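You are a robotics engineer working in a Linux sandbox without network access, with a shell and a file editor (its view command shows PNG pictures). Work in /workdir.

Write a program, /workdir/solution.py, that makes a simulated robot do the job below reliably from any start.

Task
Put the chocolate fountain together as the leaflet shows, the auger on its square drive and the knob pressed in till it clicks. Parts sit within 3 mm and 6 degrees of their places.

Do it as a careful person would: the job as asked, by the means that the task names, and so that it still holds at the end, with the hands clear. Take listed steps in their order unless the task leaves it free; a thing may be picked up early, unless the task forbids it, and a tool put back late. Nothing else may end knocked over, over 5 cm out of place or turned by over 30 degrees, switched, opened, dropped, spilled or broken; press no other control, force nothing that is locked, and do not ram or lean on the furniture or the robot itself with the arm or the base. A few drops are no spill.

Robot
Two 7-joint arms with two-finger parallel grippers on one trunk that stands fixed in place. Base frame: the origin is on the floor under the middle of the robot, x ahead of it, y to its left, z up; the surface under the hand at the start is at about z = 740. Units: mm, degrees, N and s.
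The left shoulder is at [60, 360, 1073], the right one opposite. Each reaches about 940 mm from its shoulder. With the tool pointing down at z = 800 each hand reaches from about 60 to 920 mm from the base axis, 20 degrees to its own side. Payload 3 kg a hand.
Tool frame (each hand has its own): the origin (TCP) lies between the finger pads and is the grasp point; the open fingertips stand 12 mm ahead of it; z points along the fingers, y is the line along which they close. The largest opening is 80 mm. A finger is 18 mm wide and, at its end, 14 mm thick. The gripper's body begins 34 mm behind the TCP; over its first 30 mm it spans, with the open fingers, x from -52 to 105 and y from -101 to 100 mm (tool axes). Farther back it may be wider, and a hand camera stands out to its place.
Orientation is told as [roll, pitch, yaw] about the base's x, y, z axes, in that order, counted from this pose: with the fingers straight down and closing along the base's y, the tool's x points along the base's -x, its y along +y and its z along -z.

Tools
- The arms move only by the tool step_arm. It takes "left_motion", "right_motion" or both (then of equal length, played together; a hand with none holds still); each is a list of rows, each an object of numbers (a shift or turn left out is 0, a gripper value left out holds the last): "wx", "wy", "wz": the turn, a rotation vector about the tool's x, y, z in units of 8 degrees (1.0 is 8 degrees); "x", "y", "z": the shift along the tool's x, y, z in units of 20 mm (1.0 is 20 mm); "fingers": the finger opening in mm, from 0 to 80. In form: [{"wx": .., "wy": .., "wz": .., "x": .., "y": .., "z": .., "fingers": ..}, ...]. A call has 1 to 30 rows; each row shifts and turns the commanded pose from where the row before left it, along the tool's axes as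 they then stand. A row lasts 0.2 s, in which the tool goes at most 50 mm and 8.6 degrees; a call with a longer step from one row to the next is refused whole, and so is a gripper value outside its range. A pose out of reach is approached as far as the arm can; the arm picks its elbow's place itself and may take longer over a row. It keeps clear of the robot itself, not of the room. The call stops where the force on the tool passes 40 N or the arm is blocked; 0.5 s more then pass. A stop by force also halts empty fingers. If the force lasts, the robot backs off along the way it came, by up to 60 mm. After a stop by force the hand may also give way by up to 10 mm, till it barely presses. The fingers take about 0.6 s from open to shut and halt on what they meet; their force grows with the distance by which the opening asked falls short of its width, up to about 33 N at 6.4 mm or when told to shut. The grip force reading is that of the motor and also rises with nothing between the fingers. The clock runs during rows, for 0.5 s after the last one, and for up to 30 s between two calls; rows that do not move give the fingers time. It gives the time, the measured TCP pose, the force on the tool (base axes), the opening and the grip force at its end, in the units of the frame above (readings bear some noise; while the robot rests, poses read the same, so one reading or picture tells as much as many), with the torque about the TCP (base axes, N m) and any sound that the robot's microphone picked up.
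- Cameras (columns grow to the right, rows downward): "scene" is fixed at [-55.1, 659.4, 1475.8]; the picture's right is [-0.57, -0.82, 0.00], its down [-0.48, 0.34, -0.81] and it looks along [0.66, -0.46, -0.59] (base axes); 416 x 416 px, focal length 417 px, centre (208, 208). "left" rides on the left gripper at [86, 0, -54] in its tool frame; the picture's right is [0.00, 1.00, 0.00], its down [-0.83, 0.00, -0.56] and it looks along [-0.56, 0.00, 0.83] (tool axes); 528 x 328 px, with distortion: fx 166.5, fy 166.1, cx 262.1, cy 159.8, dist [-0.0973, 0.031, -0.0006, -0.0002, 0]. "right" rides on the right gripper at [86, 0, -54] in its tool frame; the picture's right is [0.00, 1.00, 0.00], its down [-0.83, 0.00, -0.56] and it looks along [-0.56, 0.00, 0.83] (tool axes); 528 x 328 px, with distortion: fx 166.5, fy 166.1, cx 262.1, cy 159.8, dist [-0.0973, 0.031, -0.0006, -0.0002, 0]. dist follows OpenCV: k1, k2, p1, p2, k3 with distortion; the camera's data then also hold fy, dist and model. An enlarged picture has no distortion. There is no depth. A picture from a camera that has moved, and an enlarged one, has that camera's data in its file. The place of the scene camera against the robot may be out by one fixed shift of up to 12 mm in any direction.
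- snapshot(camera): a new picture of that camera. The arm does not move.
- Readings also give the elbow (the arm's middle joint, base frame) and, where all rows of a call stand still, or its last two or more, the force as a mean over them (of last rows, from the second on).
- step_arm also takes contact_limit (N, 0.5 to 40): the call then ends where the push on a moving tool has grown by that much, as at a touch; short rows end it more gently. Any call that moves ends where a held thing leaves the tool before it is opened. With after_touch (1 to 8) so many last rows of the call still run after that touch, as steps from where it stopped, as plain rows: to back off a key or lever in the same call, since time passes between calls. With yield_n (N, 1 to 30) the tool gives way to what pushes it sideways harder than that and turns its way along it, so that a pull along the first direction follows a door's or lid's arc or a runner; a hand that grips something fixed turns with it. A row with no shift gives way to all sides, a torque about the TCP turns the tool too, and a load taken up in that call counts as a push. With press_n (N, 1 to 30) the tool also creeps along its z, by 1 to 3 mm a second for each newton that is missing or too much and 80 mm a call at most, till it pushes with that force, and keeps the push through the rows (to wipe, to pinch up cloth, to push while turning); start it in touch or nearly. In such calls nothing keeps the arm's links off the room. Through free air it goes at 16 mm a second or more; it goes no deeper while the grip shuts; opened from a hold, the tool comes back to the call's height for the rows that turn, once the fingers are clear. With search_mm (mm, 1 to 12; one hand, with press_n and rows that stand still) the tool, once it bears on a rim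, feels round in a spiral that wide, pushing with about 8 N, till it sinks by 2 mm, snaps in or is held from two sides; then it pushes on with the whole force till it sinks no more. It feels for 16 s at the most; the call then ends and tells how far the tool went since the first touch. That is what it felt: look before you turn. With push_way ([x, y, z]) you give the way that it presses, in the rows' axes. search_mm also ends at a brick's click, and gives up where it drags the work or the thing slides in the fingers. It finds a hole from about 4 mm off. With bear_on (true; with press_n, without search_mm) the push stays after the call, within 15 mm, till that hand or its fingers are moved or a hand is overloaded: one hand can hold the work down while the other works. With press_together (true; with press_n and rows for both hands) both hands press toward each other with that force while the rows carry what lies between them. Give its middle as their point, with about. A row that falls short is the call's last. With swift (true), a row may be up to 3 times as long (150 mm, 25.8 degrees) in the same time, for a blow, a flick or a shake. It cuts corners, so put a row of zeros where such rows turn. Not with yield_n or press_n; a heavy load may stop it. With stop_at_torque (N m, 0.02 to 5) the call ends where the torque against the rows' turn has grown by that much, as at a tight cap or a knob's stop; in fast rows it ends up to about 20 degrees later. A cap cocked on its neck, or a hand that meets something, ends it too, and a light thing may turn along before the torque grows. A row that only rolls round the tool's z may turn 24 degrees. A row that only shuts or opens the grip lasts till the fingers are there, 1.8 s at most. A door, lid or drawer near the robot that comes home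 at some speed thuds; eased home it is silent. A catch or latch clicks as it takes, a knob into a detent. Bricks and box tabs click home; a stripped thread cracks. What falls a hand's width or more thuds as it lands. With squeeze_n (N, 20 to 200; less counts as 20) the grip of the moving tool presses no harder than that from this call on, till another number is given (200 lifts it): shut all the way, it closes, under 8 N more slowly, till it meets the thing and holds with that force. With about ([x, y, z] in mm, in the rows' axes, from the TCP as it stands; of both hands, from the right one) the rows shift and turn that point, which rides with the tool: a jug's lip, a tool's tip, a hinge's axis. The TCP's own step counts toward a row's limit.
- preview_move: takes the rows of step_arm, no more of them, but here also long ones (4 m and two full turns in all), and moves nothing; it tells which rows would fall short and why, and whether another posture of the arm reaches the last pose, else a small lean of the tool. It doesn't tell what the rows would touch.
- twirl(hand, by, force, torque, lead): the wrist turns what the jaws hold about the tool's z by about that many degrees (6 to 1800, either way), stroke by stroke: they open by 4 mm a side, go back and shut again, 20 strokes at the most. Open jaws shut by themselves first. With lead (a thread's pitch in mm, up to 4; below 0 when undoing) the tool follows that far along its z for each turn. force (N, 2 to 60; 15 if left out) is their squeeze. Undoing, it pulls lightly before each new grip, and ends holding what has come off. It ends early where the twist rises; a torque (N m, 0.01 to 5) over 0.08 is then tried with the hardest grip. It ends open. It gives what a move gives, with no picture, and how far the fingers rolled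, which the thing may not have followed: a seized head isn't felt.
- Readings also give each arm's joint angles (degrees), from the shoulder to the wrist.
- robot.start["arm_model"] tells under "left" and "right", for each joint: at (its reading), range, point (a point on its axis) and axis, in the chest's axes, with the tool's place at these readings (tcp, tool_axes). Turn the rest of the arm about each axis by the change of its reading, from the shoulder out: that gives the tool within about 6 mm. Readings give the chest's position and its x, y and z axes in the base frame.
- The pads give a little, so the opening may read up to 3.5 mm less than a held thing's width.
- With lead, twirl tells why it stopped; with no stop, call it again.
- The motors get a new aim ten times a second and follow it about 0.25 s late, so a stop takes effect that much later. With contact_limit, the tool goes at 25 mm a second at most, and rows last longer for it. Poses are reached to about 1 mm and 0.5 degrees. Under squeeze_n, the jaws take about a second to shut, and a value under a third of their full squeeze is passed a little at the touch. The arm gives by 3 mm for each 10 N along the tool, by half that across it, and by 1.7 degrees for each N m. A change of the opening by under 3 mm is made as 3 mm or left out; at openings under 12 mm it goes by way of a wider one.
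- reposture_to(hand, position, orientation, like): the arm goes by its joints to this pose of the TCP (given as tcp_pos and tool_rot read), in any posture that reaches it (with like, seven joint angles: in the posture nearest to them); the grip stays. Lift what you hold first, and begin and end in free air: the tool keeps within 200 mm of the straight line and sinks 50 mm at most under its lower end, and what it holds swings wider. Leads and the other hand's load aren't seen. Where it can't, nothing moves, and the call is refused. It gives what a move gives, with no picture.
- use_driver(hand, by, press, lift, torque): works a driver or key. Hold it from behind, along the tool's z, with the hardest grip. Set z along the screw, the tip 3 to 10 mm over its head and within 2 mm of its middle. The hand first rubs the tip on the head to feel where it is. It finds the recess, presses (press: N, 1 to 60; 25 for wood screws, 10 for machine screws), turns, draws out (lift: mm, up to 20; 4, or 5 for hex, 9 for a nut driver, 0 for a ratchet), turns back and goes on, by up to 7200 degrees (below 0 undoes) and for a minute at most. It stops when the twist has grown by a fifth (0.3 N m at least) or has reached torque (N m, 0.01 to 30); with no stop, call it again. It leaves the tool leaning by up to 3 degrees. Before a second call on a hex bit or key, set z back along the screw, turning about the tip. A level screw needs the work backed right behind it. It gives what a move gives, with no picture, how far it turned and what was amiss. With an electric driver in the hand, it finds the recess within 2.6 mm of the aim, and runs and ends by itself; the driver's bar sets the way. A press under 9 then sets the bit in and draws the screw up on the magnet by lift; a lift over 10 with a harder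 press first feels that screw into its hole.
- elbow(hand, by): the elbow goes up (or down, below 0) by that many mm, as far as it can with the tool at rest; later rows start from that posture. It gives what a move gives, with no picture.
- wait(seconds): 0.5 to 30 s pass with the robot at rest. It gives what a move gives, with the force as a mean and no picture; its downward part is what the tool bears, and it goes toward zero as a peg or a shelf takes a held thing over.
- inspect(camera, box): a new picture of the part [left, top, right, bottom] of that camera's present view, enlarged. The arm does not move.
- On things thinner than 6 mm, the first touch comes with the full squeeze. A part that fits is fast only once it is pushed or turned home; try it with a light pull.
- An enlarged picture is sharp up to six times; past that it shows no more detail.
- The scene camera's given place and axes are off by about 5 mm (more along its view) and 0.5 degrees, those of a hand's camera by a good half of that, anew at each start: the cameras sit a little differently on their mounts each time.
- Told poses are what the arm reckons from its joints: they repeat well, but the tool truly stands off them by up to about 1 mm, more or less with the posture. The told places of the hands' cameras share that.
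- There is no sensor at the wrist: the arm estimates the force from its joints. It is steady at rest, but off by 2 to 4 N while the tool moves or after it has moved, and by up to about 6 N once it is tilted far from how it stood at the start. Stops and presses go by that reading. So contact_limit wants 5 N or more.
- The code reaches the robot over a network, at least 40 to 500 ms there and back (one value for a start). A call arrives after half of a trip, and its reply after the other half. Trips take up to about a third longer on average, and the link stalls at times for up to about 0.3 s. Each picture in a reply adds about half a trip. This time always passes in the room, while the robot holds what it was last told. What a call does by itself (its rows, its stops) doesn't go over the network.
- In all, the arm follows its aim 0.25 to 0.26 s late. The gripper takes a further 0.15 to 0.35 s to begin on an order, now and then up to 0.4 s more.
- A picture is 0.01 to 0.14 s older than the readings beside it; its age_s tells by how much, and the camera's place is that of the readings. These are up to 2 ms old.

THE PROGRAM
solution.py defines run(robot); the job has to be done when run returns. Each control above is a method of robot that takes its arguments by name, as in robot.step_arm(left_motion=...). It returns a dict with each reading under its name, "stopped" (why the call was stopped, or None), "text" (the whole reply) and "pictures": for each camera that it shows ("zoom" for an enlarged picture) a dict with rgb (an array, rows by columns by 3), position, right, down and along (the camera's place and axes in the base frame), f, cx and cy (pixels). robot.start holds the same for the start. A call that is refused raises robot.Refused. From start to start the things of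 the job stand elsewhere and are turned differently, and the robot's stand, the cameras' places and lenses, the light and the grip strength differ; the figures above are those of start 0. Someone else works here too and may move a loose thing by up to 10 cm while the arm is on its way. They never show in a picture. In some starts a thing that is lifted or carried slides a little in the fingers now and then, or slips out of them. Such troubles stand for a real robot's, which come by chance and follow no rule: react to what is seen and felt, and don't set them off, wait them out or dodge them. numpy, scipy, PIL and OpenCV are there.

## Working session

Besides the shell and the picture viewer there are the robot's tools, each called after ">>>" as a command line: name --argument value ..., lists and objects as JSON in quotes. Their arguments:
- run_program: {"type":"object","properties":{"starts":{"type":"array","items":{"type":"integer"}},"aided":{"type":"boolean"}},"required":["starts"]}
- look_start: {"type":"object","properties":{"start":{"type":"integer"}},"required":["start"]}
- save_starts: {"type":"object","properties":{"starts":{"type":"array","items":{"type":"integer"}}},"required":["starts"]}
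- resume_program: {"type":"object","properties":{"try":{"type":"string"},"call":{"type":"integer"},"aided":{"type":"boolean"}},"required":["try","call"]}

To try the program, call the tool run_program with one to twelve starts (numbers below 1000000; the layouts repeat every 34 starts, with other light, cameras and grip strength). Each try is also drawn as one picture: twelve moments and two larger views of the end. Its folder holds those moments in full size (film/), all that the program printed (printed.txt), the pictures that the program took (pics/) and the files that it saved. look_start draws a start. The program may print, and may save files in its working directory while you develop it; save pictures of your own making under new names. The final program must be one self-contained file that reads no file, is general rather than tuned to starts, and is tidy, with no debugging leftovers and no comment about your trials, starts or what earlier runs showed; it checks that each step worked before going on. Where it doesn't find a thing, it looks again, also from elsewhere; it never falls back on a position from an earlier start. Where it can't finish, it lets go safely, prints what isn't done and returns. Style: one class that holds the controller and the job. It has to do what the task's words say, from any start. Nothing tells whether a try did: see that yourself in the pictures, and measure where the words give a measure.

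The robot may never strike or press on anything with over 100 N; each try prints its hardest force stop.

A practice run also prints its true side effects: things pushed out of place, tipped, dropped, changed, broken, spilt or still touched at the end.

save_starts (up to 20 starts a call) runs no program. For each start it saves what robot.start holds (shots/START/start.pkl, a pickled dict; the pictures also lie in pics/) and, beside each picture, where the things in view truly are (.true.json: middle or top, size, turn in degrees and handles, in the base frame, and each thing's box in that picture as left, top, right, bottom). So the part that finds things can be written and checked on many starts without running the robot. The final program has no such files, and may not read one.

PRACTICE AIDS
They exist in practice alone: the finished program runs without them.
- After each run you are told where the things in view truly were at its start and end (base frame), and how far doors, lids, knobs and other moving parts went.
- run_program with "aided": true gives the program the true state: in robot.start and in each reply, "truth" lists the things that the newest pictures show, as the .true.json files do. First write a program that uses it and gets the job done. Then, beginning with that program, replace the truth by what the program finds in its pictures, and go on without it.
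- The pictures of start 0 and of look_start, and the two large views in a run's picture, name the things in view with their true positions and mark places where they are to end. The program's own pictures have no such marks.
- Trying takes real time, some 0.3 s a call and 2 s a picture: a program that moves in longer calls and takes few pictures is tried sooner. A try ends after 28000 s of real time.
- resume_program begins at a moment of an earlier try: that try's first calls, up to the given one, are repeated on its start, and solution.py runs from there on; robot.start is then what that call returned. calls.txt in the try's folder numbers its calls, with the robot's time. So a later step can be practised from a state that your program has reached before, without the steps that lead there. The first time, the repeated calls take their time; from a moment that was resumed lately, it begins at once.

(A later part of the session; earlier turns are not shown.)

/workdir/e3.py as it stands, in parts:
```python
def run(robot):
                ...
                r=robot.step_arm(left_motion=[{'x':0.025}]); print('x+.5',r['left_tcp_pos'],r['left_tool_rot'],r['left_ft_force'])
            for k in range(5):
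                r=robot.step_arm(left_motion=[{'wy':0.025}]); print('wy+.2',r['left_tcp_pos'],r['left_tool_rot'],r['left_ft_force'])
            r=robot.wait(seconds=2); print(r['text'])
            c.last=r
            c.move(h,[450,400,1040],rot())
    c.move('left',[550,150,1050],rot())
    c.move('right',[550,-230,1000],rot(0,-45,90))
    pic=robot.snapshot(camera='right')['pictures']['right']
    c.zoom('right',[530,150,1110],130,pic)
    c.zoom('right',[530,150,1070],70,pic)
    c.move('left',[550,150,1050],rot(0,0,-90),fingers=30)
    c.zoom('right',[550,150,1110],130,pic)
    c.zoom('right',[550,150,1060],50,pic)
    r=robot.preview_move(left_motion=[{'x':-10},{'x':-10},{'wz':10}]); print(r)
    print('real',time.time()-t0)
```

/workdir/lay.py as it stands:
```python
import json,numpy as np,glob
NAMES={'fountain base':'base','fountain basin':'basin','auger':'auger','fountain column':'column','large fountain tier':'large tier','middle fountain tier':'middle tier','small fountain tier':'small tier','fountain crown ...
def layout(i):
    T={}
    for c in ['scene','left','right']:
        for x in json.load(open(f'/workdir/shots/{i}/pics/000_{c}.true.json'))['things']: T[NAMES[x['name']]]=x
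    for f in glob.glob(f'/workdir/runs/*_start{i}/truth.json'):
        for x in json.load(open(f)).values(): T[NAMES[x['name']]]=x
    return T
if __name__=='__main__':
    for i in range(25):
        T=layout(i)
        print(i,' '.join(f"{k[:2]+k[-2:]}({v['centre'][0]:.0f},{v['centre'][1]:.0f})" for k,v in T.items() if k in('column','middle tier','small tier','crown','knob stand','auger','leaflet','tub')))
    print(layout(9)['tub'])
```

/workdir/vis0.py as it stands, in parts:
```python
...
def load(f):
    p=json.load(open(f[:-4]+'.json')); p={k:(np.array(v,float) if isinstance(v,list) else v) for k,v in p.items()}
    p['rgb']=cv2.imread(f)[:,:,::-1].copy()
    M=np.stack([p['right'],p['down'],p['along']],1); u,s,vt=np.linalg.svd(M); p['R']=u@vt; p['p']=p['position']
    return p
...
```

```bash
cd /workdir; mkdir -p src; cat > src/a_head.py <<'E'
"""Put the chocolate fountain together with two arms and their hand cameras.

Each part is found by matching its known outline to the pictures, taken by a grip that clears its
neighbours, measured again in the fingers, lowered onto the fountain by feel and checked by eye.
Units are mm, degrees and N. A pose is [x, y, z, roll, pitch, yaw]; a frame is a 4 x 4 matrix.
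"""
import itertools

import cv2
import numpy as np
from scipy.optimize import least_squares
from scipy.spatial.transform import Rotation

TABLE = 740.0
SIDE = {"left": 1, "right": -1}
DOWN = np.diag([-1.0, 1.0, -1.0, 1.0])
UP = np.array([0.0, 0.0, 1.0])
OPEN = 80.0

# How the colour changes across an edge, going outward, as weights on red, green and blue.
ANY = (0, 0, 0)
DARK_IN = (0.33, 0.33, 0.33)
BRIGHT_IN = (-0.33, -0.33, -0.33)
RED_IN = (-1, 1, 0)
RED_OUT = (1, -1, 0)
WOOD_IN = (-0.7, 0, 0.7)


def tier_shape(bore, rim):
    collar = bore + 3.5
    return dict(
        profile=[(bore, 16), (bore + 6, 0), (rim, 0), (rim - 1, 3), (0.6 * rim + 0.4 * collar, 13),
                 (collar, 19), (collar, 32), (bore, 32)],
        rings=[(bore, 32, DARK_IN), (collar, 32, ANY)],
        marks=[(bore, 32, DARK_IN), (bore, 32, DARK_IN), (rim - 4, 5, BRIGHT_IN)])


def stand_shape(half, height):
    return dict(profile=[(0, 0), (half, 0), (half, height), (0, height)], square=True,
                squares=[(half, height, WOOD_IN)], marks=[(1.12 * half, height - 4, WOOD_IN)],
                blur=5, turns=range(0, 90, 3))


# Things in their own frames. profile: (radius, height) corners of the solid. rings, squares: level
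# edges (radius, height, colour). walls: cylinders (radius, bottom, top, colour) whose sides show.
# marks: rings that still show in a wide picture. turns: the yaws that look different.
SHAPES = {
    "base": dict(
        profile=[(0, 0), (78, 0), (78, 35), (70, 50), (50.2, 50), (50.2, 58), (48, 58), (46, 54),
                 (46, 50), (4, 50), (4, 74), (2, 77), (0, 77)],
        rings=[(48.0, 58, DARK_IN), (50.2, 58, RED_OUT)],
        marks=[(76, 40, RED_IN), (52, 54, RED_OUT), (45, 54, RED_IN)]),
    "drive": dict(
        profile=[(0, 50), (4, 50), (4, 74), (2.5, 77), (0, 77)], square=True,
        squares=[(2.5, 77, ANY), (4, 74, ANY)], turns=range(0, 90, 4)),
    "basin": dict(
        profile=[(7.4, 0), (46, 0), (48, 9), (88.2, 28), (88.2, 34), (85.2, 34), (84, 30),
                 (42, 11.5), (42, 4), (29.6, 4), (29.6, 26), (27.8, 26), (26, 22), (26, 4), (7.4, 4)],
        rings=[(88.2, 34, ANY), (29.6, 26, ANY), (7.4, 4, ANY), (42, 11.5, ANY)],
        marks=[(88, 34, BRIGHT_IN), (88, 34, ANY), (42, 11.5, ANY)]),
    "auger stand": stand_shape(40, 22),
    "knob stand": stand_shape(30, 20),
    "auger": dict(
        profile=[(0, 0), (10, 0), (10, 30), (4.5, 30), (4.5, 146.5), (2, 150), (0, 150)],
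        hull=[(0, 0), (10, 0), (10, 136), (4.5, 136), (4.5, 150), (0, 150)],
        rings=[(10, 0, ANY)], walls=[(10, 0, 30, ANY), (4.5, 138, 146.5, ANY)], helix=True,
        turns=range(0, 360, 15)),
    "column": dict(
        profile=[(11, 0), (25.5, 0), (25.5, 57), (22.5, 57), (22.5, 94), (19.5, 94), (19.5, 131),
                 (16.5, 131), (16.5, 167), (15.5, 168), (11, 168)],
        rings=[(11.1, 168, DARK_IN), (16.5, 167, ANY), (19.5, 130, ANY), (22.5, 93, ANY),
               (25.5, 56.8, ANY), (25.5, 0, ANY)],
        walls=[(16.5, 131, 167, ANY), (19.5, 94, 130, ANY), (22.5, 57, 93, ANY), (25.5, 0, 57, ANY)],
        marks=[(11, 168, DARK_IN), (17, 168, BRIGHT_IN)], blur=1),
    "large tier": tier_shape(23, 68),
    "middle tier": tier_shape(20, 56),
    "small tier": tier_shape(17, 44),
    "crown": dict(
        profile=[(17, 0), (20, 0), (20, 12), (28.1, 19), (28.1, 27), (25, 27), (25, 19), (18.2, 12.8),
                 (6.6, 12.8), (6, 9), (17, 9)],
        rings=[(28.1, 27, ANY), (25, 27, ANY), (6.6, 12.8, ANY), (18.2, 12.8, ANY)],
        marks=[(28, 27, BRIGHT_IN), (28, 27, BRIGHT_IN), (7, 12.8, DARK_IN)]),
    "knob": dict(
        profile=[(0, 0), (4.7, 0), (5.7, 1.2), (5.7, 9), (11, 9), (11, 35), (7, 39), (0, 39)],
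        rings=[(5.7, 1.2, ANY), (11, 9, ANY), (11, 35, ANY), (7, 39, ANY)],
        walls=[(5.7, 1.2, 9, DARK_IN), (11, 9, 35, DARK_IN)],
        marks=[(13, 11, DARK_IN)], blur=2.5),
    "tub": dict(profile=[(0, 0), (57, 0), (57, 110), (0, 110)], rings=[(56, 108, RED_IN)],
                marks=[(56, 106, RED_IN)]),
}
LEAFLET_HALF, LEAFLET_TOP, LEAFLET_LEAN, WALL_BEHIND = 210.0, 265.0, np.radians(30), 200.0
CELL, PAD = 0.25, 110.0


def frame_at(point, yaw=0.0, pitch=0.0, roll=0.0):
    frame = np.eye(4)
    frame[:3, :3] = Rotation.from_euler("xyz", [roll, pitch, yaw], degrees=True).as_matrix()
    frame[:3, 3] = point
    return frame


def tool_frames(poses):
    poses = np.atleast_2d(poses)
    frames = np.tile(np.eye(4), (len(poses), 1, 1))
    frames[:, :3, :3] = Rotation.from_euler("xyz", poses[:, 3:], degrees=True).as_matrix()
    frames[:, :3, 3] = poses[:, :3]
    return frames @ DOWN


def tool_frame(pose):
    return tool_frames(pose)[0]


def carry(frame, points):
    return np.asarray(points, float) @ frame[:3, :3].T + frame[:3, 3]


def local(frame, points):
    return (points - frame[:3, 3]) @ frame[:3, :3]


def shifted(frame, shift):
    return frame_at(shift) @ frame


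def moved(pose, shift):
    return pose + np.r_[shift, 0, 0, 0]


def unit(vectors):
    return vectors / (np.linalg.norm(vectors, axis=-1, keepdims=True) + 1e-9)


def wrap(angle, period=360.0):
    return (angle + period / 2) % period - period / 2


def heading(vector):
    return np.degrees(np.arctan2(vector[..., 1], vector[..., 0]))


def lying(middle, yaw, half_length, radius):
    """The frame of a round thing on its side, its foot toward yaw."""
    return frame_at([middle[0], middle[1], TABLE + radius], yaw, -90) @ frame_at([0, 0, -half_length])


class Fountain:
    def __init__(self, robot):
        self.robot = robot
        self.reading = robot.start
        self.yaw = {hand: robot.start[hand + "_tool_rot"][2] for hand in SIDE}
        self.shoulder = {hand: np.add(robot.start["arm_model"][hand]["point"][1],
                                      robot.start["chest position"]) for hand in SIDE}
        self.lens = {hand: robot.start["pictures"][hand] for hand in SIDE}
        self.mount = {hand: np.linalg.inv(self.tool(hand)) @ self.camera_frame(self.lens[hand])
                      for hand in SIDE}
        self.trim = {hand: np.eye(4) for hand in SIDE}
        self.fields = {}
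        self.place = {}
        self.held = {}
        self.done = []

E
cat > src/b_geom.py <<'E'
    # ---- solids and free room ----

    def field(self, name, kind):
        """Signed distance from a thing's profile, on a grid of radius and height."""
        if (name, kind) not in self.fields:
            corners = np.array(SHAPES[name].get(kind, SHAPES[name]["profile"]), float) + [0, PAD]
            width, height = ((corners.max(0) + PAD) / CELL).astype(int)
            solid = np.zeros((height, width), np.uint8)
            cv2.fillPoly(solid, [np.round(corners / CELL).astype(np.int32)], 1)
            outside, inside = (cv2.distanceTransform(m, cv2.DIST_L2, 5) for m in (1 - solid, solid))
            self.fields[name, kind] = (outside - np.maximum(inside - 1, 0)) * CELL
        return self.fields[name, kind]

    def distance(self, name, frame, points, kind="profile"):
        x, y, z = np.moveaxis(local(frame, points), -1, 0)
        if name == "leaflet":
            front = z * np.sin(LEAFLET_LEAN) - x * np.cos(LEAFLET_LEAN)
            return np.maximum.reduce([front, np.abs(y) - LEAFLET_HALF, z - LEAFLET_TOP])
        radius = np.maximum(abs(x), abs(y)) if SHAPES[name].get("square") else np.hypot(x, y)
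        field = self.field(name, kind)
        rows = np.clip((z + PAD) / CELL + 0.5, 0, field.shape[0] - 1).astype(int)
        return field[rows, np.minimum(radius / CELL + 0.5, field.shape[1] - 1).astype(int)]

    @staticmethod
    def hand_balls(opening):
        """The gripper and wrist as balls (x, y, z, radius) in the tool frame."""
        half, grid = opening / 2, itertools.product
        balls = [(x, s * (half + y), z, 4) for x, s, y, z in grid((-5, 0, 5), (-1, 1), (4, 10), (8, 2, -4))]
        balls += [(x, s * (half + y), z, 7) for x, s, (y, z) in grid((-4, 4), (-1, 1), ((14, -13), (19, -25)))]
        balls += [(x, y, -44, 10) for x, y in grid((-10, 0, 10), np.linspace(-92, 92, 17))]
        balls += [(0, y, z, 23) for y, z in grid(np.linspace(-82, 82, 7), (-64, -86))]
        balls += [(-38, 0, -64, 19), (-38, 0, -85, 19), (93, 0, -63, 19), (68, 0, -75, 10), (45, 0, -85, 10),
                  (0, 0, -137, 48), (-45, 45, -130, 26), (-45, -45, -130, 26), (0, 0, -195, 56), (0, 0, -245, 52)]
        return np.array(balls, float)

    @staticmethod
    def part_balls(name, grip):
        corners = np.array(SHAPES[name].get("hull", SHAPES[name]["profile"]), float)
        balls = []
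        for a, b in zip(corners, np.roll(corners, 1, 0)):
            for radius, z in np.linspace(a, b, int(np.linalg.norm(b - a) / 18) + 1, endpoint=False):
                turn = np.linspace(0, 2 * np.pi, int(radius / 3) + 4, endpoint=False)
                balls += [(radius * np.cos(t), radius * np.sin(t), z) for t in turn]
        return np.c_[carry(grip, balls), np.zeros(len(balls))]

    def posture(self, hand, poses):
        """Elbow and wrist for each pose, with the elbow up, and whether the joints allow it."""
        poses = np.atleast_2d(poses)
        frames, shoulder = tool_frames(poses), self.shoulder[hand]
        along = frames[:, :3, 2]
        flange = frames[:, :3, 3] - 207 * along
        forearm = unit(flange - shoulder)
        for _ in range(4):
            out = unit(forearm - along * (forearm * along).sum(1, keepdims=True))
            wrist = flange - 88 * out
            span = np.linalg.norm(wrist - shoulder, axis=1, keepdims=True)
            line = (wrist - shoulder) / span
            rise = unit(UP - line * line[:, 2:])
            part = np.clip((span ** 2 + 326.6 ** 2 - 392.8 ** 2) / (2 * span), -326.6, 326.6)
            height = np.sqrt(326.6 ** 2 - part ** 2)
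            elbow = shoulder + part * line + height * rise
            dip = np.arctan2(height, span - part) + np.radians(12.1)
            forearm = np.cos(dip) * line - np.sin(dip) * rise
        twist = np.degrees(np.arctan2(-(out * frames[:, :3, 1]).sum(1), -(out * frames[:, :3, 0]).sum(1)))
        rough = poses[:, 5] - heading(wrist - shoulder)
        twist = SIDE[hand] * (rough + wrap(twist - rough))
        bend = np.degrees(np.arccos(np.clip((forearm * along).sum(1), -1, 1)))
        allowed = (span[:, 0] < 708) & (span[:, 0] > 230) & (twist > -195) & (twist < 100)
        return elbow, wrist, allowed & (bend > 12) & (bend < 150)

    def arm_balls(self, hand, poses, opening):
        elbow, wrist, allowed = self.posture(hand, poses)
        frames, tool = tool_frames(poses), self.hand_balls(opening)
        centres = np.einsum("nij,kj->nki", frames[:, :3, :3], tool[:, :3]) + frames[:, None, :3, 3]
        share = np.linspace(0, 1, 9)[None, :, None]
        forearm = wrist[:, None] * (1 - share) + elbow[:, None] * share
        return np.hstack([centres, forearm]), np.r_[tool[:, 3], np.full(9, 68.0)], allowed

    def room(self, hand, poses, opening=OPEN, load=None, skip=(), floor=0.0):
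        """The least gap that arm and load (name, grip) leave over these poses; far below 0 out of reach.

        The things in skip are left out, and the gap to the table counts as larger by floor.
        """
        poses = np.atleast_2d(poses)
        centres, radii, allowed = self.arm_balls(hand, poses, opening)
        if not allowed.all():
            return -1000.0
        other = self.other(hand)
        far_centres, far_radii, _ = self.arm_balls(other, self.pose(other), OPEN)
        big, far_big = radii > 15, far_radii > 15
        apart = np.linalg.norm(centres[:, big, None] - far_centres[0, far_big], axis=-1)
        gaps = [(apart - radii[big, None] - far_radii[far_big]).min() - 25]
        if load:
            frames, balls = tool_frames(poses), self.part_balls(*load)
            extra = np.einsum("nij,kj->nki", frames[:, :3, :3], balls[:, :3]) + frames[:, None, :3, 3]
            centres, radii = np.hstack([centres, extra]), np.r_[radii, balls[:, 3]]
        gaps.append((centres[..., 2] - radii).min() - TABLE + floor)
        if "leaflet" in self.place:
            gaps.append(self.place["leaflet"][0, 3] + WALL_BEHIND - (centres[..., 0] + radii).max())
        gaps += [(self.distance(name, frame, centres, "hull") - radii).min()
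                 for name, frame in self.place.items() if name not in skip]
        return float(min(gaps))

    @staticmethod
    def other(hand):
        return "left" if hand == "right" else "right"

    @staticmethod
    def path(corners, stride=15.0, turn=6.0):
        """Poses along straight legs through the corners, the first corner left out."""
        legs = []
        for a, b in zip(corners, corners[1:]):
            count = max(np.linalg.norm(b[:3] - a[:3]) / stride, np.abs(b[3:] - a[3:]).sum() / turn, 1)
            legs.append(np.linspace(a, b, int(np.ceil(count)) + 1)[1:])
        return np.vstack(legs)

    def azimuth(self, hand, point):
        return float(heading(np.asarray(point[:3]) - self.shoulder[hand]))

    def pose_for(self, hand, frame):
        """A tool frame as a pose, its yaw within the turn that this wrist can make."""
        angles = Rotation.from_matrix((frame @ DOWN)[:3, :3]).as_euler("xyz", degrees=True)
        middle = self.azimuth(hand, frame[:3, 3]) - 47 * SIDE[hand]
        return np.r_[frame[:3, 3], angles[:2], middle + wrap(angles[2] - middle)]

E
cat > src/c_vis.py <<'E'
    # ---- pictures ----

    @staticmethod
    def camera_frame(picture):
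        u, _, vt = np.linalg.svd(np.stack([picture[axis] for axis in ("right", "down", "along")], 1))
        frame = frame_at(picture["position"])
        frame[:3, :3] = u @ vt
        return frame

    @staticmethod
    def project(view, points):
        x, y, z = np.moveaxis(local(view["frame"], points), -1, 0)
        z = np.maximum(z, 1.0)
        x, y = x / z, y / z
        if view.get("dist") is not None:
            k1, k2, p1, p2, _ = view["dist"]
            square = np.minimum(x * x + y * y, 6.0)
            bulge = 1 + square * (k1 + k2 * square)
            x, y = (x * bulge + 2 * p1 * x * y + p2 * (square + 2 * x * x),
                    y * bulge + 2 * p2 * x * y + p1 * (square + 2 * y * y))
        return np.stack([view["cx"] - 0.5 + view["f"] * x, view["cy"] - 0.5 + view.get("fy", view["f"]) * y], -1)

    def develop(self, hand, picture):
        """A picture with its true camera frame and its colour gradients."""
        told = self.camera_frame(picture)
        view = dict(picture, told=told, frame=told @ self.trim[hand], hand=hand,
                    tool=self.tool(hand), opening=self.opening(hand))
        view["tone"] = 16 * np.sqrt(picture["rgb"].astype(np.float32) + 4)
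        smooth = cv2.GaussianBlur(view["tone"], (0, 0), 1.0)
        view["slope"] = [cv2.Sobel(smooth, cv2.CV_32F, dx, 1 - dx) / 8 for dx in (1, 0)]
        view["noise"] = max(0.8, 3 * float(np.median(np.abs(view["slope"][0]))))
        return view

    def wide_view(self, hand):
        return self.develop(hand, self.robot.snapshot(camera=hand)["pictures"][hand])

    def close_view(self, hand, points, margin):
        """An enlarged picture that holds the points and margin mm around them, or None."""
        lens = dict(self.lens[hand], frame=self.tool(hand) @ self.mount[hand] @ self.trim[hand])
        around = np.vstack([np.eye(3)[:2], -np.eye(3)[:2]]) * margin
        pixels = self.project(lens, (points[:, None] + around).reshape(-1, 3))
        size = np.array(lens["rgb"].shape[1::-1])
        middle = (pixels.min(0) + pixels.max(0)) / 2
        half = np.maximum(np.ptp(pixels, axis=0) / 2 + 2, size / 12)
        low, high = np.clip(middle - half, 0, size).astype(int), np.clip(middle + half, 0, size).astype(int)
        if (high - low).min() < 20:
            return None
        reply = self.robot.inspect(camera=hand, box=[int(v) for v in (*low, *high)])
        return self.develop(hand, reply["pictures"]["zoom"])

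    @staticmethod
    def outline(name, eye):
        """A thing's edges from an eye in its frame: rows of point, tangent, outward step and colour."""
        def edge(points, outward, colour):
            outward, colour = (np.broadcast_to(v, points.shape) for v in (outward, colour))
            return np.hstack([points, unit(np.gradient(points, axis=0)), outward, colour])

        if name == "leaflet":
            slope = np.array([np.tan(LEAFLET_LEAN), 0, 1]) * LEAFLET_TOP
            ends = np.array([[0, -LEAFLET_HALF, 1], [0, LEAFLET_HALF, 1]])
            return np.vstack([edge(np.linspace(*ends, 40), [-1, 0, 0], BRIGHT_IN)] +
                             [edge(np.linspace(end, end + 0.4 * slope, 14), unit(end), BRIGHT_IN) for end in ends])
        shape, edges = SHAPES[name], []
        bearing, away = np.arctan2(eye[1], eye[0]), np.hypot(eye[0], eye[1])

        def spokes(turn):
            return np.stack([np.cos(turn), np.sin(turn), np.zeros_like(turn)], -1)

        for radius, z, colour in shape.get("rings", ()):
            out = spokes(np.linspace(0, 2 * np.pi, int(np.clip(2.5 * radius, 28, 72)), endpoint=False))
            edges.append(edge(radius * out + z * UP, out, colour))
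        for half, z, colour in shape.get("squares", ()):
            for out in spokes(np.arange(4) * np.pi / 2):
                across = np.linspace(-0.85, 0.85, 14)[:, None] * np.cross(UP, out)
                edges.append(edge(half * (out + across) + z * UP, out, colour))
        for radius, low, high, colour in shape.get("walls", ()):
            if away > 1.2 * radius:
                heights = np.linspace(low + 1, high - 1, int(np.clip((high - low) / 1.3, 6, 16)))[:, None]
                for out in spokes(bearing + np.array([-1, 1]) * np.arccos(radius / away)):
                    edges.append(edge(radius * out + heights * UP, out, colour))
        if shape.get("helix"):
            turn = np.radians(np.arange(-2460, 0, 12.0))
            out = spokes(turn)
            flight = edge(10 * out + (134.3 + 15 * turn[:, None] / (2 * np.pi)) * UP, out, ANY)
            edges.append(flight[np.abs(np.cos(turn - bearing)) < 0.6])
        return np.vstack(edges)

    def in_sight(self, view, points, solids):
        """Which points neither the solids nor the hand's own fingers hide."""
        rays = view["frame"][:3, 3] - points
        steps = np.r_[np.arange(1.2, 30, 1.2), np.arange(30, 260, 3.0)]
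        length = np.linalg.norm(rays, axis=1, keepdims=True)
        samples = points[:, None] + rays[:, None] * np.minimum(steps / length, 0.9)[..., None]
        clear = np.ones(len(points), bool)
        for name, frame in solids.items():
            clear &= self.distance(name, frame, samples).min(1) > -0.45
        near = points[:, None] + rays[:, None] * (1 - np.minimum(np.arange(60, 150, 3.0) / length, 1))[..., None]
        x, y, z = np.moveaxis(local(view["tool"], near), -1, 0)
        side = np.abs(y) - view["opening"] / 2
        finger = (np.abs(x) < 11) & (z < 13.5) & (side > np.where(z > -9, -1, 6)) & (side < np.where(z > -9, 16, 28))
        palm = (np.abs(x) < 22) & (z < -33) & (np.abs(y) < 105)
        pixels = self.project(view, points)
        inside = ((pixels > 4) & (pixels < np.array(view["rgb"].shape[1::-1]) - 5)).all(1)
        return clear & inside & ~(finger | palm).any(1)

    def solids(self, view, name, frame):
        """The thing at this frame, with all else that could stand before it."""
        solids = {other: at for other, at in self.place.items() if other != "leaflet"}
        if view["hand"] in self.held:
            load, grip = self.held[view["hand"]]
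            solids[load] = view["tool"] @ grip
        solids[name] = frame
        eye, middle = view["frame"][:2, 3], frame[:2, 3]
        reach = np.linalg.norm(eye - middle) + 170
        return {other: at for other, at in solids.items()
                if np.linalg.norm(at[:2, 3] - eye) + np.linalg.norm(at[:2, 3] - middle) < reach + 90}

    def edges(self, name, frame, view):
        """The visible edge points with pixel, outward normal in the picture and colour."""
        rows = self.outline(name, local(frame, view["frame"][:3, 3]))
        points = carry(frame, rows[:, :3])
        keep = self.in_sight(view, points, self.solids(view, name, frame))
        rows, points = rows[keep], points[keep]
        pixels = self.project(view, points)
        tangent, outward = (self.project(view, points + 0.1 * rows[:, k:k + 3] @ frame[:3, :3].T) - pixels
                            for k in (3, 6))
        normals = unit(tangent[:, ::-1] * [1, -1])
        normals *= np.where((normals * outward).sum(1, keepdims=True) < 0, -1, 1)
        return points, pixels, normals, rows[:, 9:]

    @staticmethod
    def contrast(view, pixels, normals, colours):
        """How strongly the picture changes across each edge at the pixels (samples, edges, 2)."""
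        spots = np.ascontiguousarray(pixels, np.float32)
        dx, dy = (cv2.remap(slope, spots, None, cv2.INTER_LINEAR) for slope in view["slope"])
        nx, ny, colours = (v.astype(np.float32) for v in (normals[:, :1], normals[:, 1:], colours))
        across, along = dx * nx + dy * ny, dx * ny - dy * nx
        strength = np.where(colours.any(1), (across * colours).sum(-1), np.sqrt((across ** 2).mean(-1)))
        return np.maximum(strength - 0.7 * np.sqrt((along ** 2).mean(-1)), 0)

    def scan(self, name, views, frame, shifts):
        """How well the thing's edges match at each shift of the frame, from 0 to 1."""
        total, count = np.zeros(len(shifts)), 0
        for view in views:
            points, _, normals, colours = self.edges(name, frame, view)
            keep = slice(None, None, 1 + len(points) // 110)
            if len(points):
                pixels = self.project(view, points[keep] + shifts[:, None])
                strength = self.contrast(view, pixels, normals[keep], colours[keep])
                total += (strength / (strength + 3 * view["noise"])).sum(1)
                count += strength.shape[1]
        return total / max(count, 25)

    def refine(self, name, views, frame, freedom, pivot=None):
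        """Draw the frame onto the edges; gives it with the share of edge points that were met.

        freedom is how far it may be off, along and about the axes of the frame pivot.
        """
        pivot = frame_at(frame[:3, 3]) if pivot is None else pivot
        first, change, quality = frame, np.zeros(6), 0.0
        for window in (5.0, 3.5, 2.5, 2.5, 2.5):
            slopes, misses, met, count = [], [], 0, 0
            for view in views:
                points, pixels, normals, colours = self.edges(name, frame, view)
                if not len(points):
                    continue
                pull = np.stack([((self.project(view, points + 0.1 * axis) - pixels) * normals).sum(1) * 10
                                 for axis in pivot[:3, :3].T], 1)
                scale = max(1.0, 0.25 * float(np.median(np.linalg.norm(pull, axis=1))))
                steps = np.linspace(-window, window, 41) * scale
                strength = self.contrast(view, pixels + steps[:, None, None] * normals, normals, colours)
                peak = (strength >= np.roll(strength, 1, 0)) & (strength > np.roll(strength, -1, 0))
                peak[[0, -1]] = False
                worth = peak * strength * np.exp(-(steps[:, None] / (window * scale)) ** 2)
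                found = worth.max(0) > view["noise"]
                miss = steps[worth.argmax(0)]
                rows = np.hstack([pull, np.radians(np.cross(local(pivot, points), pull))])
                slopes.append(rows[found] / scale)
                misses.append(miss[found] / scale)
                met += (found & (np.abs(miss) < 1.1 * scale)).sum()
                count += len(points)
            if sum(map(len, misses)) < 12:
                return first, 0.0
            slopes, misses = np.vstack(slopes), np.concatenate(misses)
            prior, step = np.diag(1 / np.square(freedom)), np.zeros(6)
            for _ in range(6):
                weight = 40 / len(misses) / (1 + ((misses - slopes @ step) / (0.3 * window)) ** 2) ** 2
                step = np.linalg.solve(slopes.T @ (weight[:, None] * slopes) + prior,
                                       slopes.T @ (weight * misses) - prior @ change)
            change += step
            frame = pivot @ frame_at(change[:3], *change[:2:-1]) @ np.linalg.inv(pivot) @ first
            quality = met / max(count, 40)
        return frame, quality

    def seek(self, name, views, frames, reach, freedom, axes=None, pivot=None):
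        """The best fit within reach of any of the frames, searching along two axes (x and y if None)."""
        view, axes = views[0], np.eye(3)[:2] if axes is None else axes
        middle = carry(frames[0], self.outline(name, UP)[:, :3].mean(0))
        stride = max(2.2 * np.linalg.norm(middle - view["frame"][:3, 3]) / view["f"], reach / 28)
        line = np.arange(-(reach // stride), reach // stride + 1) * stride
        shifts = np.array(list(itertools.product(line, line))) @ axes
        trials = []
        for frame in frames:
            score = self.scan(name, views, frame, shifts)
            trials.append((score.max(), shifted(frame, shifts[score.argmax()])))
        trials.sort(key=lambda trial: -trial[0])
        fits = [self.refine(name, views, frame, freedom, pivot) for _, frame in trials[:4]]
        return max(fits, key=lambda fit: fit[1])

    def sweep(self, name, view):
        """Places on the table where a wide picture shows the thing's marks, best first, with scores."""
        shape, cell = SHAPES[name], 2.0
        xs = np.arange(250, 1120, cell)
        ys = view["frame"][1, 3] + np.arange(-400, 400, cell)
        grid = np.stack(np.meshgrid(xs, ys, indexing="ij"), -1)
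        total = np.zeros(grid.shape[:2], np.float32)
        for radius, z, colour in shape["marks"]:
            pixels = self.project(view, np.dstack([grid, np.full(total.shape, TABLE + z)])).astype(np.float32)
            plane = cv2.remap(view["tone"], pixels, None, cv2.INTER_LINEAR, borderMode=cv2.BORDER_REPLICATE)
            blur = shape.get("blur", 1.5)
            plane = cv2.GaussianBlur(plane @ np.float32(colour if any(colour) else DARK_IN), (0, 0), blur / cell)
            dx, dy = (cv2.Sobel(plane, cv2.CV_32F, 1 - k, k) / 8 for k in (1, 0))
            for turn in np.linspace(0, 2 * np.pi, 24, endpoint=False):
                c, s = np.float32([np.cos(turn), np.sin(turn)])
                across = dx * c + dy * s if any(colour) else np.abs(dx * c + dy * s)
                strength = np.maximum(across - 0.5 * np.abs(dx * s - dy * c), 0)
                slide = np.float32([[1, 0, -radius * s / cell], [0, 1, -radius * c / cell]])
                total += cv2.warpAffine(strength / (strength + 3), slide, total.shape[::-1])
        total /= 24 * len(shape["marks"])
        peaks = np.argwhere((total == cv2.dilate(total, np.ones((21, 21), np.uint8))) & (total > 0.15))
        return sorted(((float(total[i, j]), np.r_[grid[i, j], TABLE]) for i, j in peaks), key=lambda p: -p[0])

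E
cat > src/d_mot.py <<'E'
    # ---- readings and moves ----

    def pose(self, hand):
        roll, pitch, yaw = self.reading[hand + "_tool_rot"]
        return np.r_[self.reading[hand + "_tcp_pos"], roll, pitch, self.yaw[hand] + wrap(yaw - self.yaw[hand])]

    def tool(self, hand):
        return tool_frame(self.pose(hand))

    def opening(self, hand):
        return self.reading[hand + "_grip_width"]

E
cat > off.py <<'E'
import numpy as np,cv2,json,glob,pickle,types,time,os
np.set_printoptions(suppress=True,linewidth=170,precision=2)
src=''.join(open(f).read() for f in sorted(glob.glob('/workdir/src/*.py')))
exec(compile(src,'src','exec'))
from lay import layout
def loadpic(f):
    p=json.load(open(f[:-4]+'.json')); p={k:(np.array(v,float) if isinstance(v,list) else v) for k,v in p.items()}
    p['rgb']=cv2.imread(f)[:,:,::-1].copy(); return p
def ctl(i=0):
    return Fountain(types.SimpleNamespace(start=pickle.load(open(f'/workdir/shots/{i}/start.pkl','rb'))))
def mkview(c,f,hand,opening=80):
    v=c.develop(hand,loadpic(f)); v['tool']=v['told']@np.linalg.inv(c.mount[hand]); v['opening']=opening; return v
def overlay(c,name,frame,v,scale=2,gain=1):
    im=cv2.resize(np.clip(v['rgb'][:,:,::-1]*float(gain),0,255).astype(np.uint8),None,fx=scale,fy=scale,interpolation=cv2.INTER_CUBIC)
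    for u in (c.edges(name,frame,v)[1]+.5)*scale-.5: cv2.circle(im,(int(round(u[0])),int(round(u[1]))),1,(0,255,0),-1)
    return im
E
cat > t_sweep.py <<'E'
from off import *
import sys
res={}
for i in range(1,13):
    c=ctl(i); T=layout(i)
    V=[mkview(c,f,f.split('_')[-1][:-4]) for f in sorted(glob.glob(f'runs/009_start{i}/pics/00[1-9]*.png'))]
    t=time.time()
    for n in SHAPES:
        if 'marks' not in SHAPES[n] or n not in T: continue
        ce=np.array(T[n]['centre'][:2]); out=[]
        for v in V:
            if abs(v['frame'][1,3]-ce[1])>280: continue
            pk=[(s,p) for s,p in c.sweep(n,v) if abs(p[1]-v['frame'][1,3])<300 and 380<p[0]<1050]
            r=[(k,s,np.linalg.norm(p[:2]-ce)) for k,(s,p) in enumerate(pk) if np.linalg.norm(p[:2]-ce)<15]
            wrong=[s for s,p in pk if np.linalg.norm(p[:2]-ce)>=15]+[0]
            out.append(f"{r[0][1]*100:.0f}/{wrong[0]*100:.0f}#{r[0][0]}e{r[0][2]:.0f}" if r else '--')
        res.setdefault(n,[]).append(' '.join(out))
for n,r in res.items(): print(n,'|'.join(r))
print(time.time()-t)
E
python3 t_sweep.py
```

```text
base 69/0#0e5 62/0#0e5 67/0#0e3|70/0#0e2 74/20#0e2|62/19#0e6 62/17#0e2|73/15#0e3 67/0#0e3|74/20#0e4 71/20#0e1|65/0#0e4 62/0#0e4|69/0#0e3 68/0#0e4|71/0#0e4 71/0#0e2|61/0#0e3 72/0#0e1 65/0#0e3|65/0#0e4 69/0#0e3|71/0#0e7 67/0#0e1|65/0#0e5 69/0#0e4
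basin 56/33#0e3 59/34#0e1 64/35#0e1|78/34#0e1 82/35#0e2|70/35#0e2 71/38#0e2|74/30#0e1 65/35#0e4|66/33#0e3 70/40#0e3|68/32#0e3 71/38#0e2|77/34#0e4 78/33#0e1|72/34#0e4 76/33#0e4|74/38#0e1 69/37#0e4|71/35#0e2 72/37#0e1|67/31#0e3 63/32#0e2|65/35#0e2
auger stand 44/40#0e4 45/42#0e4|47/36#0e3 46/48#1e1|42/35#0e4 45/40#0e3|44/31#0e4 42/44#1e2 47/42#0e3|47/36#0e2 44/44#0e3|42/37#0e3 42/41#0e5|43/35#0e7 42/42#0e4|40/37#0e5 37/42#1e14 40/44#2e7|48/36#0e1 45/45#0e3|42/36#0e3 44/44#0e5|44/32#0e1 40/39#0e3|45/38#0e3 45/38#0e1
knob stand 54/18#0e5 53/29#0e1|56/31#0e3 55/29#0e4|54/27#0e2 52/29#0e3|56/29#0e3 55/29#0e4|56/30#0e3 52/29#0e2|53/0#0e3 54/30#0e5|55/29#0e5 50/28#0e4|54/30#0e3 51/29#0e9|55/30#0e4|55/29#0e4 53/28#0e5|56/29#0e1|51/28#0e2
column 83/59#0e8 --|56/62#2e7 --|77/61#0e3 60/75#2e3|-- 81/53#0e4|70/68#0e6 68/72#1e2|78/59#0e3 79/73#0e3|85/65#0e1 86/57#0e7 78/63#0e2|46/61#2e5 34/70#15e1|80/69#0e1 68/71#1e1|80/48#0e3 80/70#0e3|80/56#0e1 80/59#0e3|18/68#74e8 19/76#58e14 54/66#1e5
large tier 68/43#0e5 71/44#0e4|80/41#0e1 74/34#0e5|76/42#0e6 69/33#0e6|78/44#0e3 72/37#0e4|79/43#0e6 74/37#0e7|71/42#0e4 72/41#0e6 68/45#0e6|78/41#0e1 71/37#0e1|78/40#0e0 72/39#0e2|71/44#0e0 76/40#0e3|78/35#0e3 74/40#0e2|73/43#0e3 80/43#0e2|75/38#0e2 78/39#0e4
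middle tier 46/72#3e7 73/64#0e5|74/66#0e5 51/63#1e3|72/71#0e5 69/62#0e5|78/61#0e4 --|78/65#0e7 75/59#0e6|34/68#5e5 73/57#0e5|79/65#0e0 77/59#0e3|73/67#0e2 76/60#0e4|74/68#0e0 79/73#0e0|-- 74/62#0e3|74/63#0e0 --|73/61#0e5 74/67#0e2
small tier 75/62#0e5|73/63#0e6 76/49#0e2|78/62#0e5|76/61#0e3|77/60#0e8|74/60#0e3 76/60#0e5|74/63#0e3 40/53#2e15|76/60#0e2 79/61#0e4|77/67#0e0 76/62#0e0|73/60#0e4|76/61#0e4 68/43#0e5|80/60#0e2 75/48#0e2
crown 62/54#0e3 55/51#0e2|78/54#0e3 84/61#0e3|80/53#0e1 70/51#0e2|72/40#0e4 79/63#0e3|68/46#0e6 49/57#1e2|57/53#0e5 76/54#0e4|80/55#0e5 81/55#0e6|71/53#0e3 72/55#0e6|71/53#0e2 76/57#0e3|82/54#0e3 78/54#0e5|78/61#0e2 43/60#2e2|64/53#0e3 72/43#0e2
knob 53/68#5e10 59/63#1e9|50/67#9e11 46/67#10e4|52/83#5e3 56/62#1e8|53/69#3e5 --|47/70#10e4 52/80#7e11|-- 59/62#2e15|56/66#4e10 53/53#1e9|49/70#6e12 54/63#1e3|63/67#3e13 50/66#7e8|56/72#5e6 52/63#7e5|51/80#7e9|55/62#3e9 53/70#2e12
tub 52/0#0e5|49/0#0e3|20/63#2e9 --
1.404033899307251
```

```bash
cd /workdir; ls; wc -l src/*.py; cat src/a_head.py
```

```text
cal0.npy
cal0.py
e1.py
e2.py
e3.py
e4.py
lay.py
layouts.txt
lib0.py
meas.py
mk.sh
mont.py
off.py
pics
runs
shots
show.py
solution.py
src
start0
t_sweep.py
vis0.py
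  162 src/a_head.py
  125 src/b_geom.py
  232 src/c_vis.py
   12 src/d_mot.py
  531 total
"""Put the chocolate fountain together with two arms and their hand cameras.

Each part is found by matching its known outline to the pictures, taken by a grip that clears its
neighbours, measured again in the fingers, lowered onto the fountain by feel and checked by eye.
Units are mm, degrees and N. A pose is [x, y, z, roll, pitch, yaw]; a frame is a 4 x 4 matrix.
"""
import itertools

import cv2
import numpy as np
from scipy.optimize import least_squares
from scipy.spatial.transform import Rotation

TABLE = 740.0
SIDE = {"left": 1, "right": -1}
DOWN = np.diag([-1.0, 1.0, -1.0, 1.0])
UP = np.array([0.0, 0.0, 1.0])
OPEN = 80.0

# How the colour changes across an edge, going outward, as weights on red, green and blue.
ANY = (0, 0, 0)
DARK_IN = (0.33, 0.33, 0.33)
BRIGHT_IN = (-0.33, -0.33, -0.33)
RED_IN = (-1, 1, 0)
RED_OUT = (1, -1, 0)
WOOD_IN = (-0.7, 0, 0.7)


def tier_shape(bore, rim):
    collar = bore + 3.5
    return dict(
        profile=[(bore, 16), (bore + 6, 0), (rim, 0), (rim - 1, 3), (0.6 * rim + 0.4 * collar, 13),
                 (collar, 19), (collar, 32), (bore, 32)],
        rings=[(bore, 32, DARK_IN), (collar, 32, ANY)],
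        marks=[(bore, 32, DARK_IN), (bore, 32, DARK_IN), (rim - 4, 5, BRIGHT_IN)])


def stand_shape(half, height):
    return dict(profile=[(0, 0), (half, 0), (half, height), (0, height)], square=True,
                squares=[(half, height, WOOD_IN)], marks=[(1.12 * half, height - 4, WOOD_IN)],
                blur=5, turns=range(0, 90, 3))


# Things in their own frames. profile: (radius, height) corners of the solid. rings, squares: level
# edges (radius, height, colour). walls: cylinders (radius, bottom, top, colour) whose sides show.
# marks: rings that still show in a wide picture. turns: the yaws that look different.
SHAPES = {
    "base": dict(
        profile=[(0, 0), (78, 0), (78, 35), (70, 50), (50.2, 50), (50.2, 58), (48, 58), (46, 54),
                 (46, 50), (4, 50), (4, 74), (2, 77), (0, 77)],
        rings=[(48.0, 58, DARK_IN), (50.2, 58, RED_OUT)],
        marks=[(76, 40, RED_IN), (52, 54, RED_OUT), (45, 54, RED_IN)]),
    "drive": dict(
        profile=[(0, 50), (4, 50), (4, 74), (2.5, 77), (0, 77)], square=True,
        squares=[(2.5, 77, ANY), (4, 74, ANY)], turns=range(0, 90, 4)),
    "basin": dict(
        profile=[(7.4, 0), (46, 0), (48, 9), (88.2, 28), (88.2, 34), (85.2, 34), (84, 30),
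                 (42, 11.5), (42, 4), (29.6, 4), (29.6, 26), (27.8, 26), (26, 22), (26, 4), (7.4, 4)],
        rings=[(88.2, 34, ANY), (29.6, 26, ANY), (7.4, 4, ANY), (42, 11.5, ANY)],
        marks=[(88, 34, BRIGHT_IN), (88, 34, ANY), (42, 11.5, ANY)]),
    "auger stand": stand_shape(40, 22),
    "knob stand": stand_shape(30, 20),
    "auger": dict(
        profile=[(0, 0), (10, 0), (10, 30), (4.5, 30), (4.5, 146.5), (2, 150), (0, 150)],
        hull=[(0, 0), (10, 0), (10, 136), (4.5, 136), (4.5, 150), (0, 150)],
        rings=[(10, 0, ANY)], walls=[(10, 0, 30, ANY), (4.5, 138, 146.5, ANY)], helix=True,
        turns=range(0, 360, 15)),
    "column": dict(
        profile=[(11, 0), (25.5, 0), (25.5, 57), (22.5, 57), (22.5, 94), (19.5, 94), (19.5, 131),
                 (16.5, 131), (16.5, 167), (15.5, 168), (11, 168)],
        rings=[(11.1, 168, DARK_IN), (16.5, 167, ANY), (19.5, 130, ANY), (22.5, 93, ANY),
               (25.5, 56.8, ANY), (25.5, 0, ANY)],
        walls=[(16.5, 131, 167, ANY), (19.5, 94, 130, ANY), (22.5, 57, 93, ANY), (25.5, 0, 57, ANY)],
        marks=[(11, 168, DARK_IN), (17, 168, BRIGHT_IN)], blur=1),
    "large tier": tier_shape(23, 68),
    "middle tier": tier_shape(20, 56),
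    "small tier": tier_shape(17, 44),
    "crown": dict(
        profile=[(17, 0), (20, 0), (20, 12), (28.1, 19), (28.1, 27), (25, 27), (25, 19), (18.2, 12.8),
                 (6.6, 12.8), (6, 9), (17, 9)],
        rings=[(28.1, 27, ANY), (25, 27, ANY), (6.6, 12.8, ANY), (18.2, 12.8, ANY)],
        marks=[(28, 27, BRIGHT_IN), (28, 27, BRIGHT_IN), (7, 12.8, DARK_IN)]),
    "knob": dict(
        profile=[(0, 0), (4.7, 0), (5.7, 1.2), (5.7, 9), (11, 9), (11, 35), (7, 39), (0, 39)],
        rings=[(5.7, 1.2, ANY), (11, 9, ANY), (11, 35, ANY), (7, 39, ANY)],
        walls=[(5.7, 1.2, 9, DARK_IN), (11, 9, 35, DARK_IN)],
        marks=[(13, 11, DARK_IN)], blur=2.5),
    "tub": dict(profile=[(0, 0), (57, 0), (57, 110), (0, 110)], rings=[(56, 108, RED_IN)],
                marks=[(56, 106, RED_IN)]),
}
LEAFLET_HALF, LEAFLET_TOP, LEAFLET_LEAN, WALL_BEHIND = 210.0, 265.0, np.radians(30), 200.0
CELL, PAD = 0.25, 110.0


def frame_at(point, yaw=0.0, pitch=0.0, roll=0.0):
    frame = np.eye(4)
    frame[:3, :3] = Rotation.from_euler("xyz", [roll, pitch, yaw], degrees=True).as_matrix()
    frame[:3, 3] = point
    return frame


def tool_frames(poses):
    poses = np.atleast_2d(poses)
    frames = np.tile(np.eye(4), (len(poses), 1, 1))
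    frames[:, :3, :3] = Rotation.from_euler("xyz", poses[:, 3:], degrees=True).as_matrix()
    frames[:, :3, 3] = poses[:, :3]
    return frames @ DOWN


def tool_frame(pose):
    return tool_frames(pose)[0]


def carry(frame, points):
    return np.asarray(points, float) @ frame[:3, :3].T + frame[:3, 3]


def local(frame, points):
    return (points - frame[:3, 3]) @ frame[:3, :3]


def shifted(frame, shift):
    return frame_at(shift) @ frame


def moved(pose, shift):
    return pose + np.r_[shift, 0, 0, 0]


def unit(vectors):
    return vectors / (np.linalg.norm(vectors, axis=-1, keepdims=True) + 1e-9)


def wrap(angle, period=360.0):
    return (angle + period / 2) % period - period / 2


def heading(vector):
    return np.degrees(np.arctan2(vector[..., 1], vector[..., 0]))


def lying(middle, yaw, half_length, radius):
    """The frame of a round thing on its side, its foot toward yaw."""
    return frame_at([middle[0], middle[1], TABLE + radius], yaw, -90) @ frame_at([0, 0, -half_length])


class Fountain:
    def __init__(self, robot):
        self.robot = robot
        self.reading = robot.start
        self.yaw = {hand: robot.start[hand + "_tool_rot"][2] for hand in SIDE}
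        self.shoulder = {hand: np.add(robot.start["arm_model"][hand]["point"][1],
                                      robot.start["chest position"]) for hand in SIDE}
        self.lens = {hand: robot.start["pictures"][hand] for hand in SIDE}
        self.mount = {hand: np.linalg.inv(self.tool(hand)) @ self.camera_frame(self.lens[hand])
                      for hand in SIDE}
        self.trim = {hand: np.eye(4) for hand in SIDE}
        self.fields = {}
        self.place = {}
        self.held = {}
        self.done = []
```

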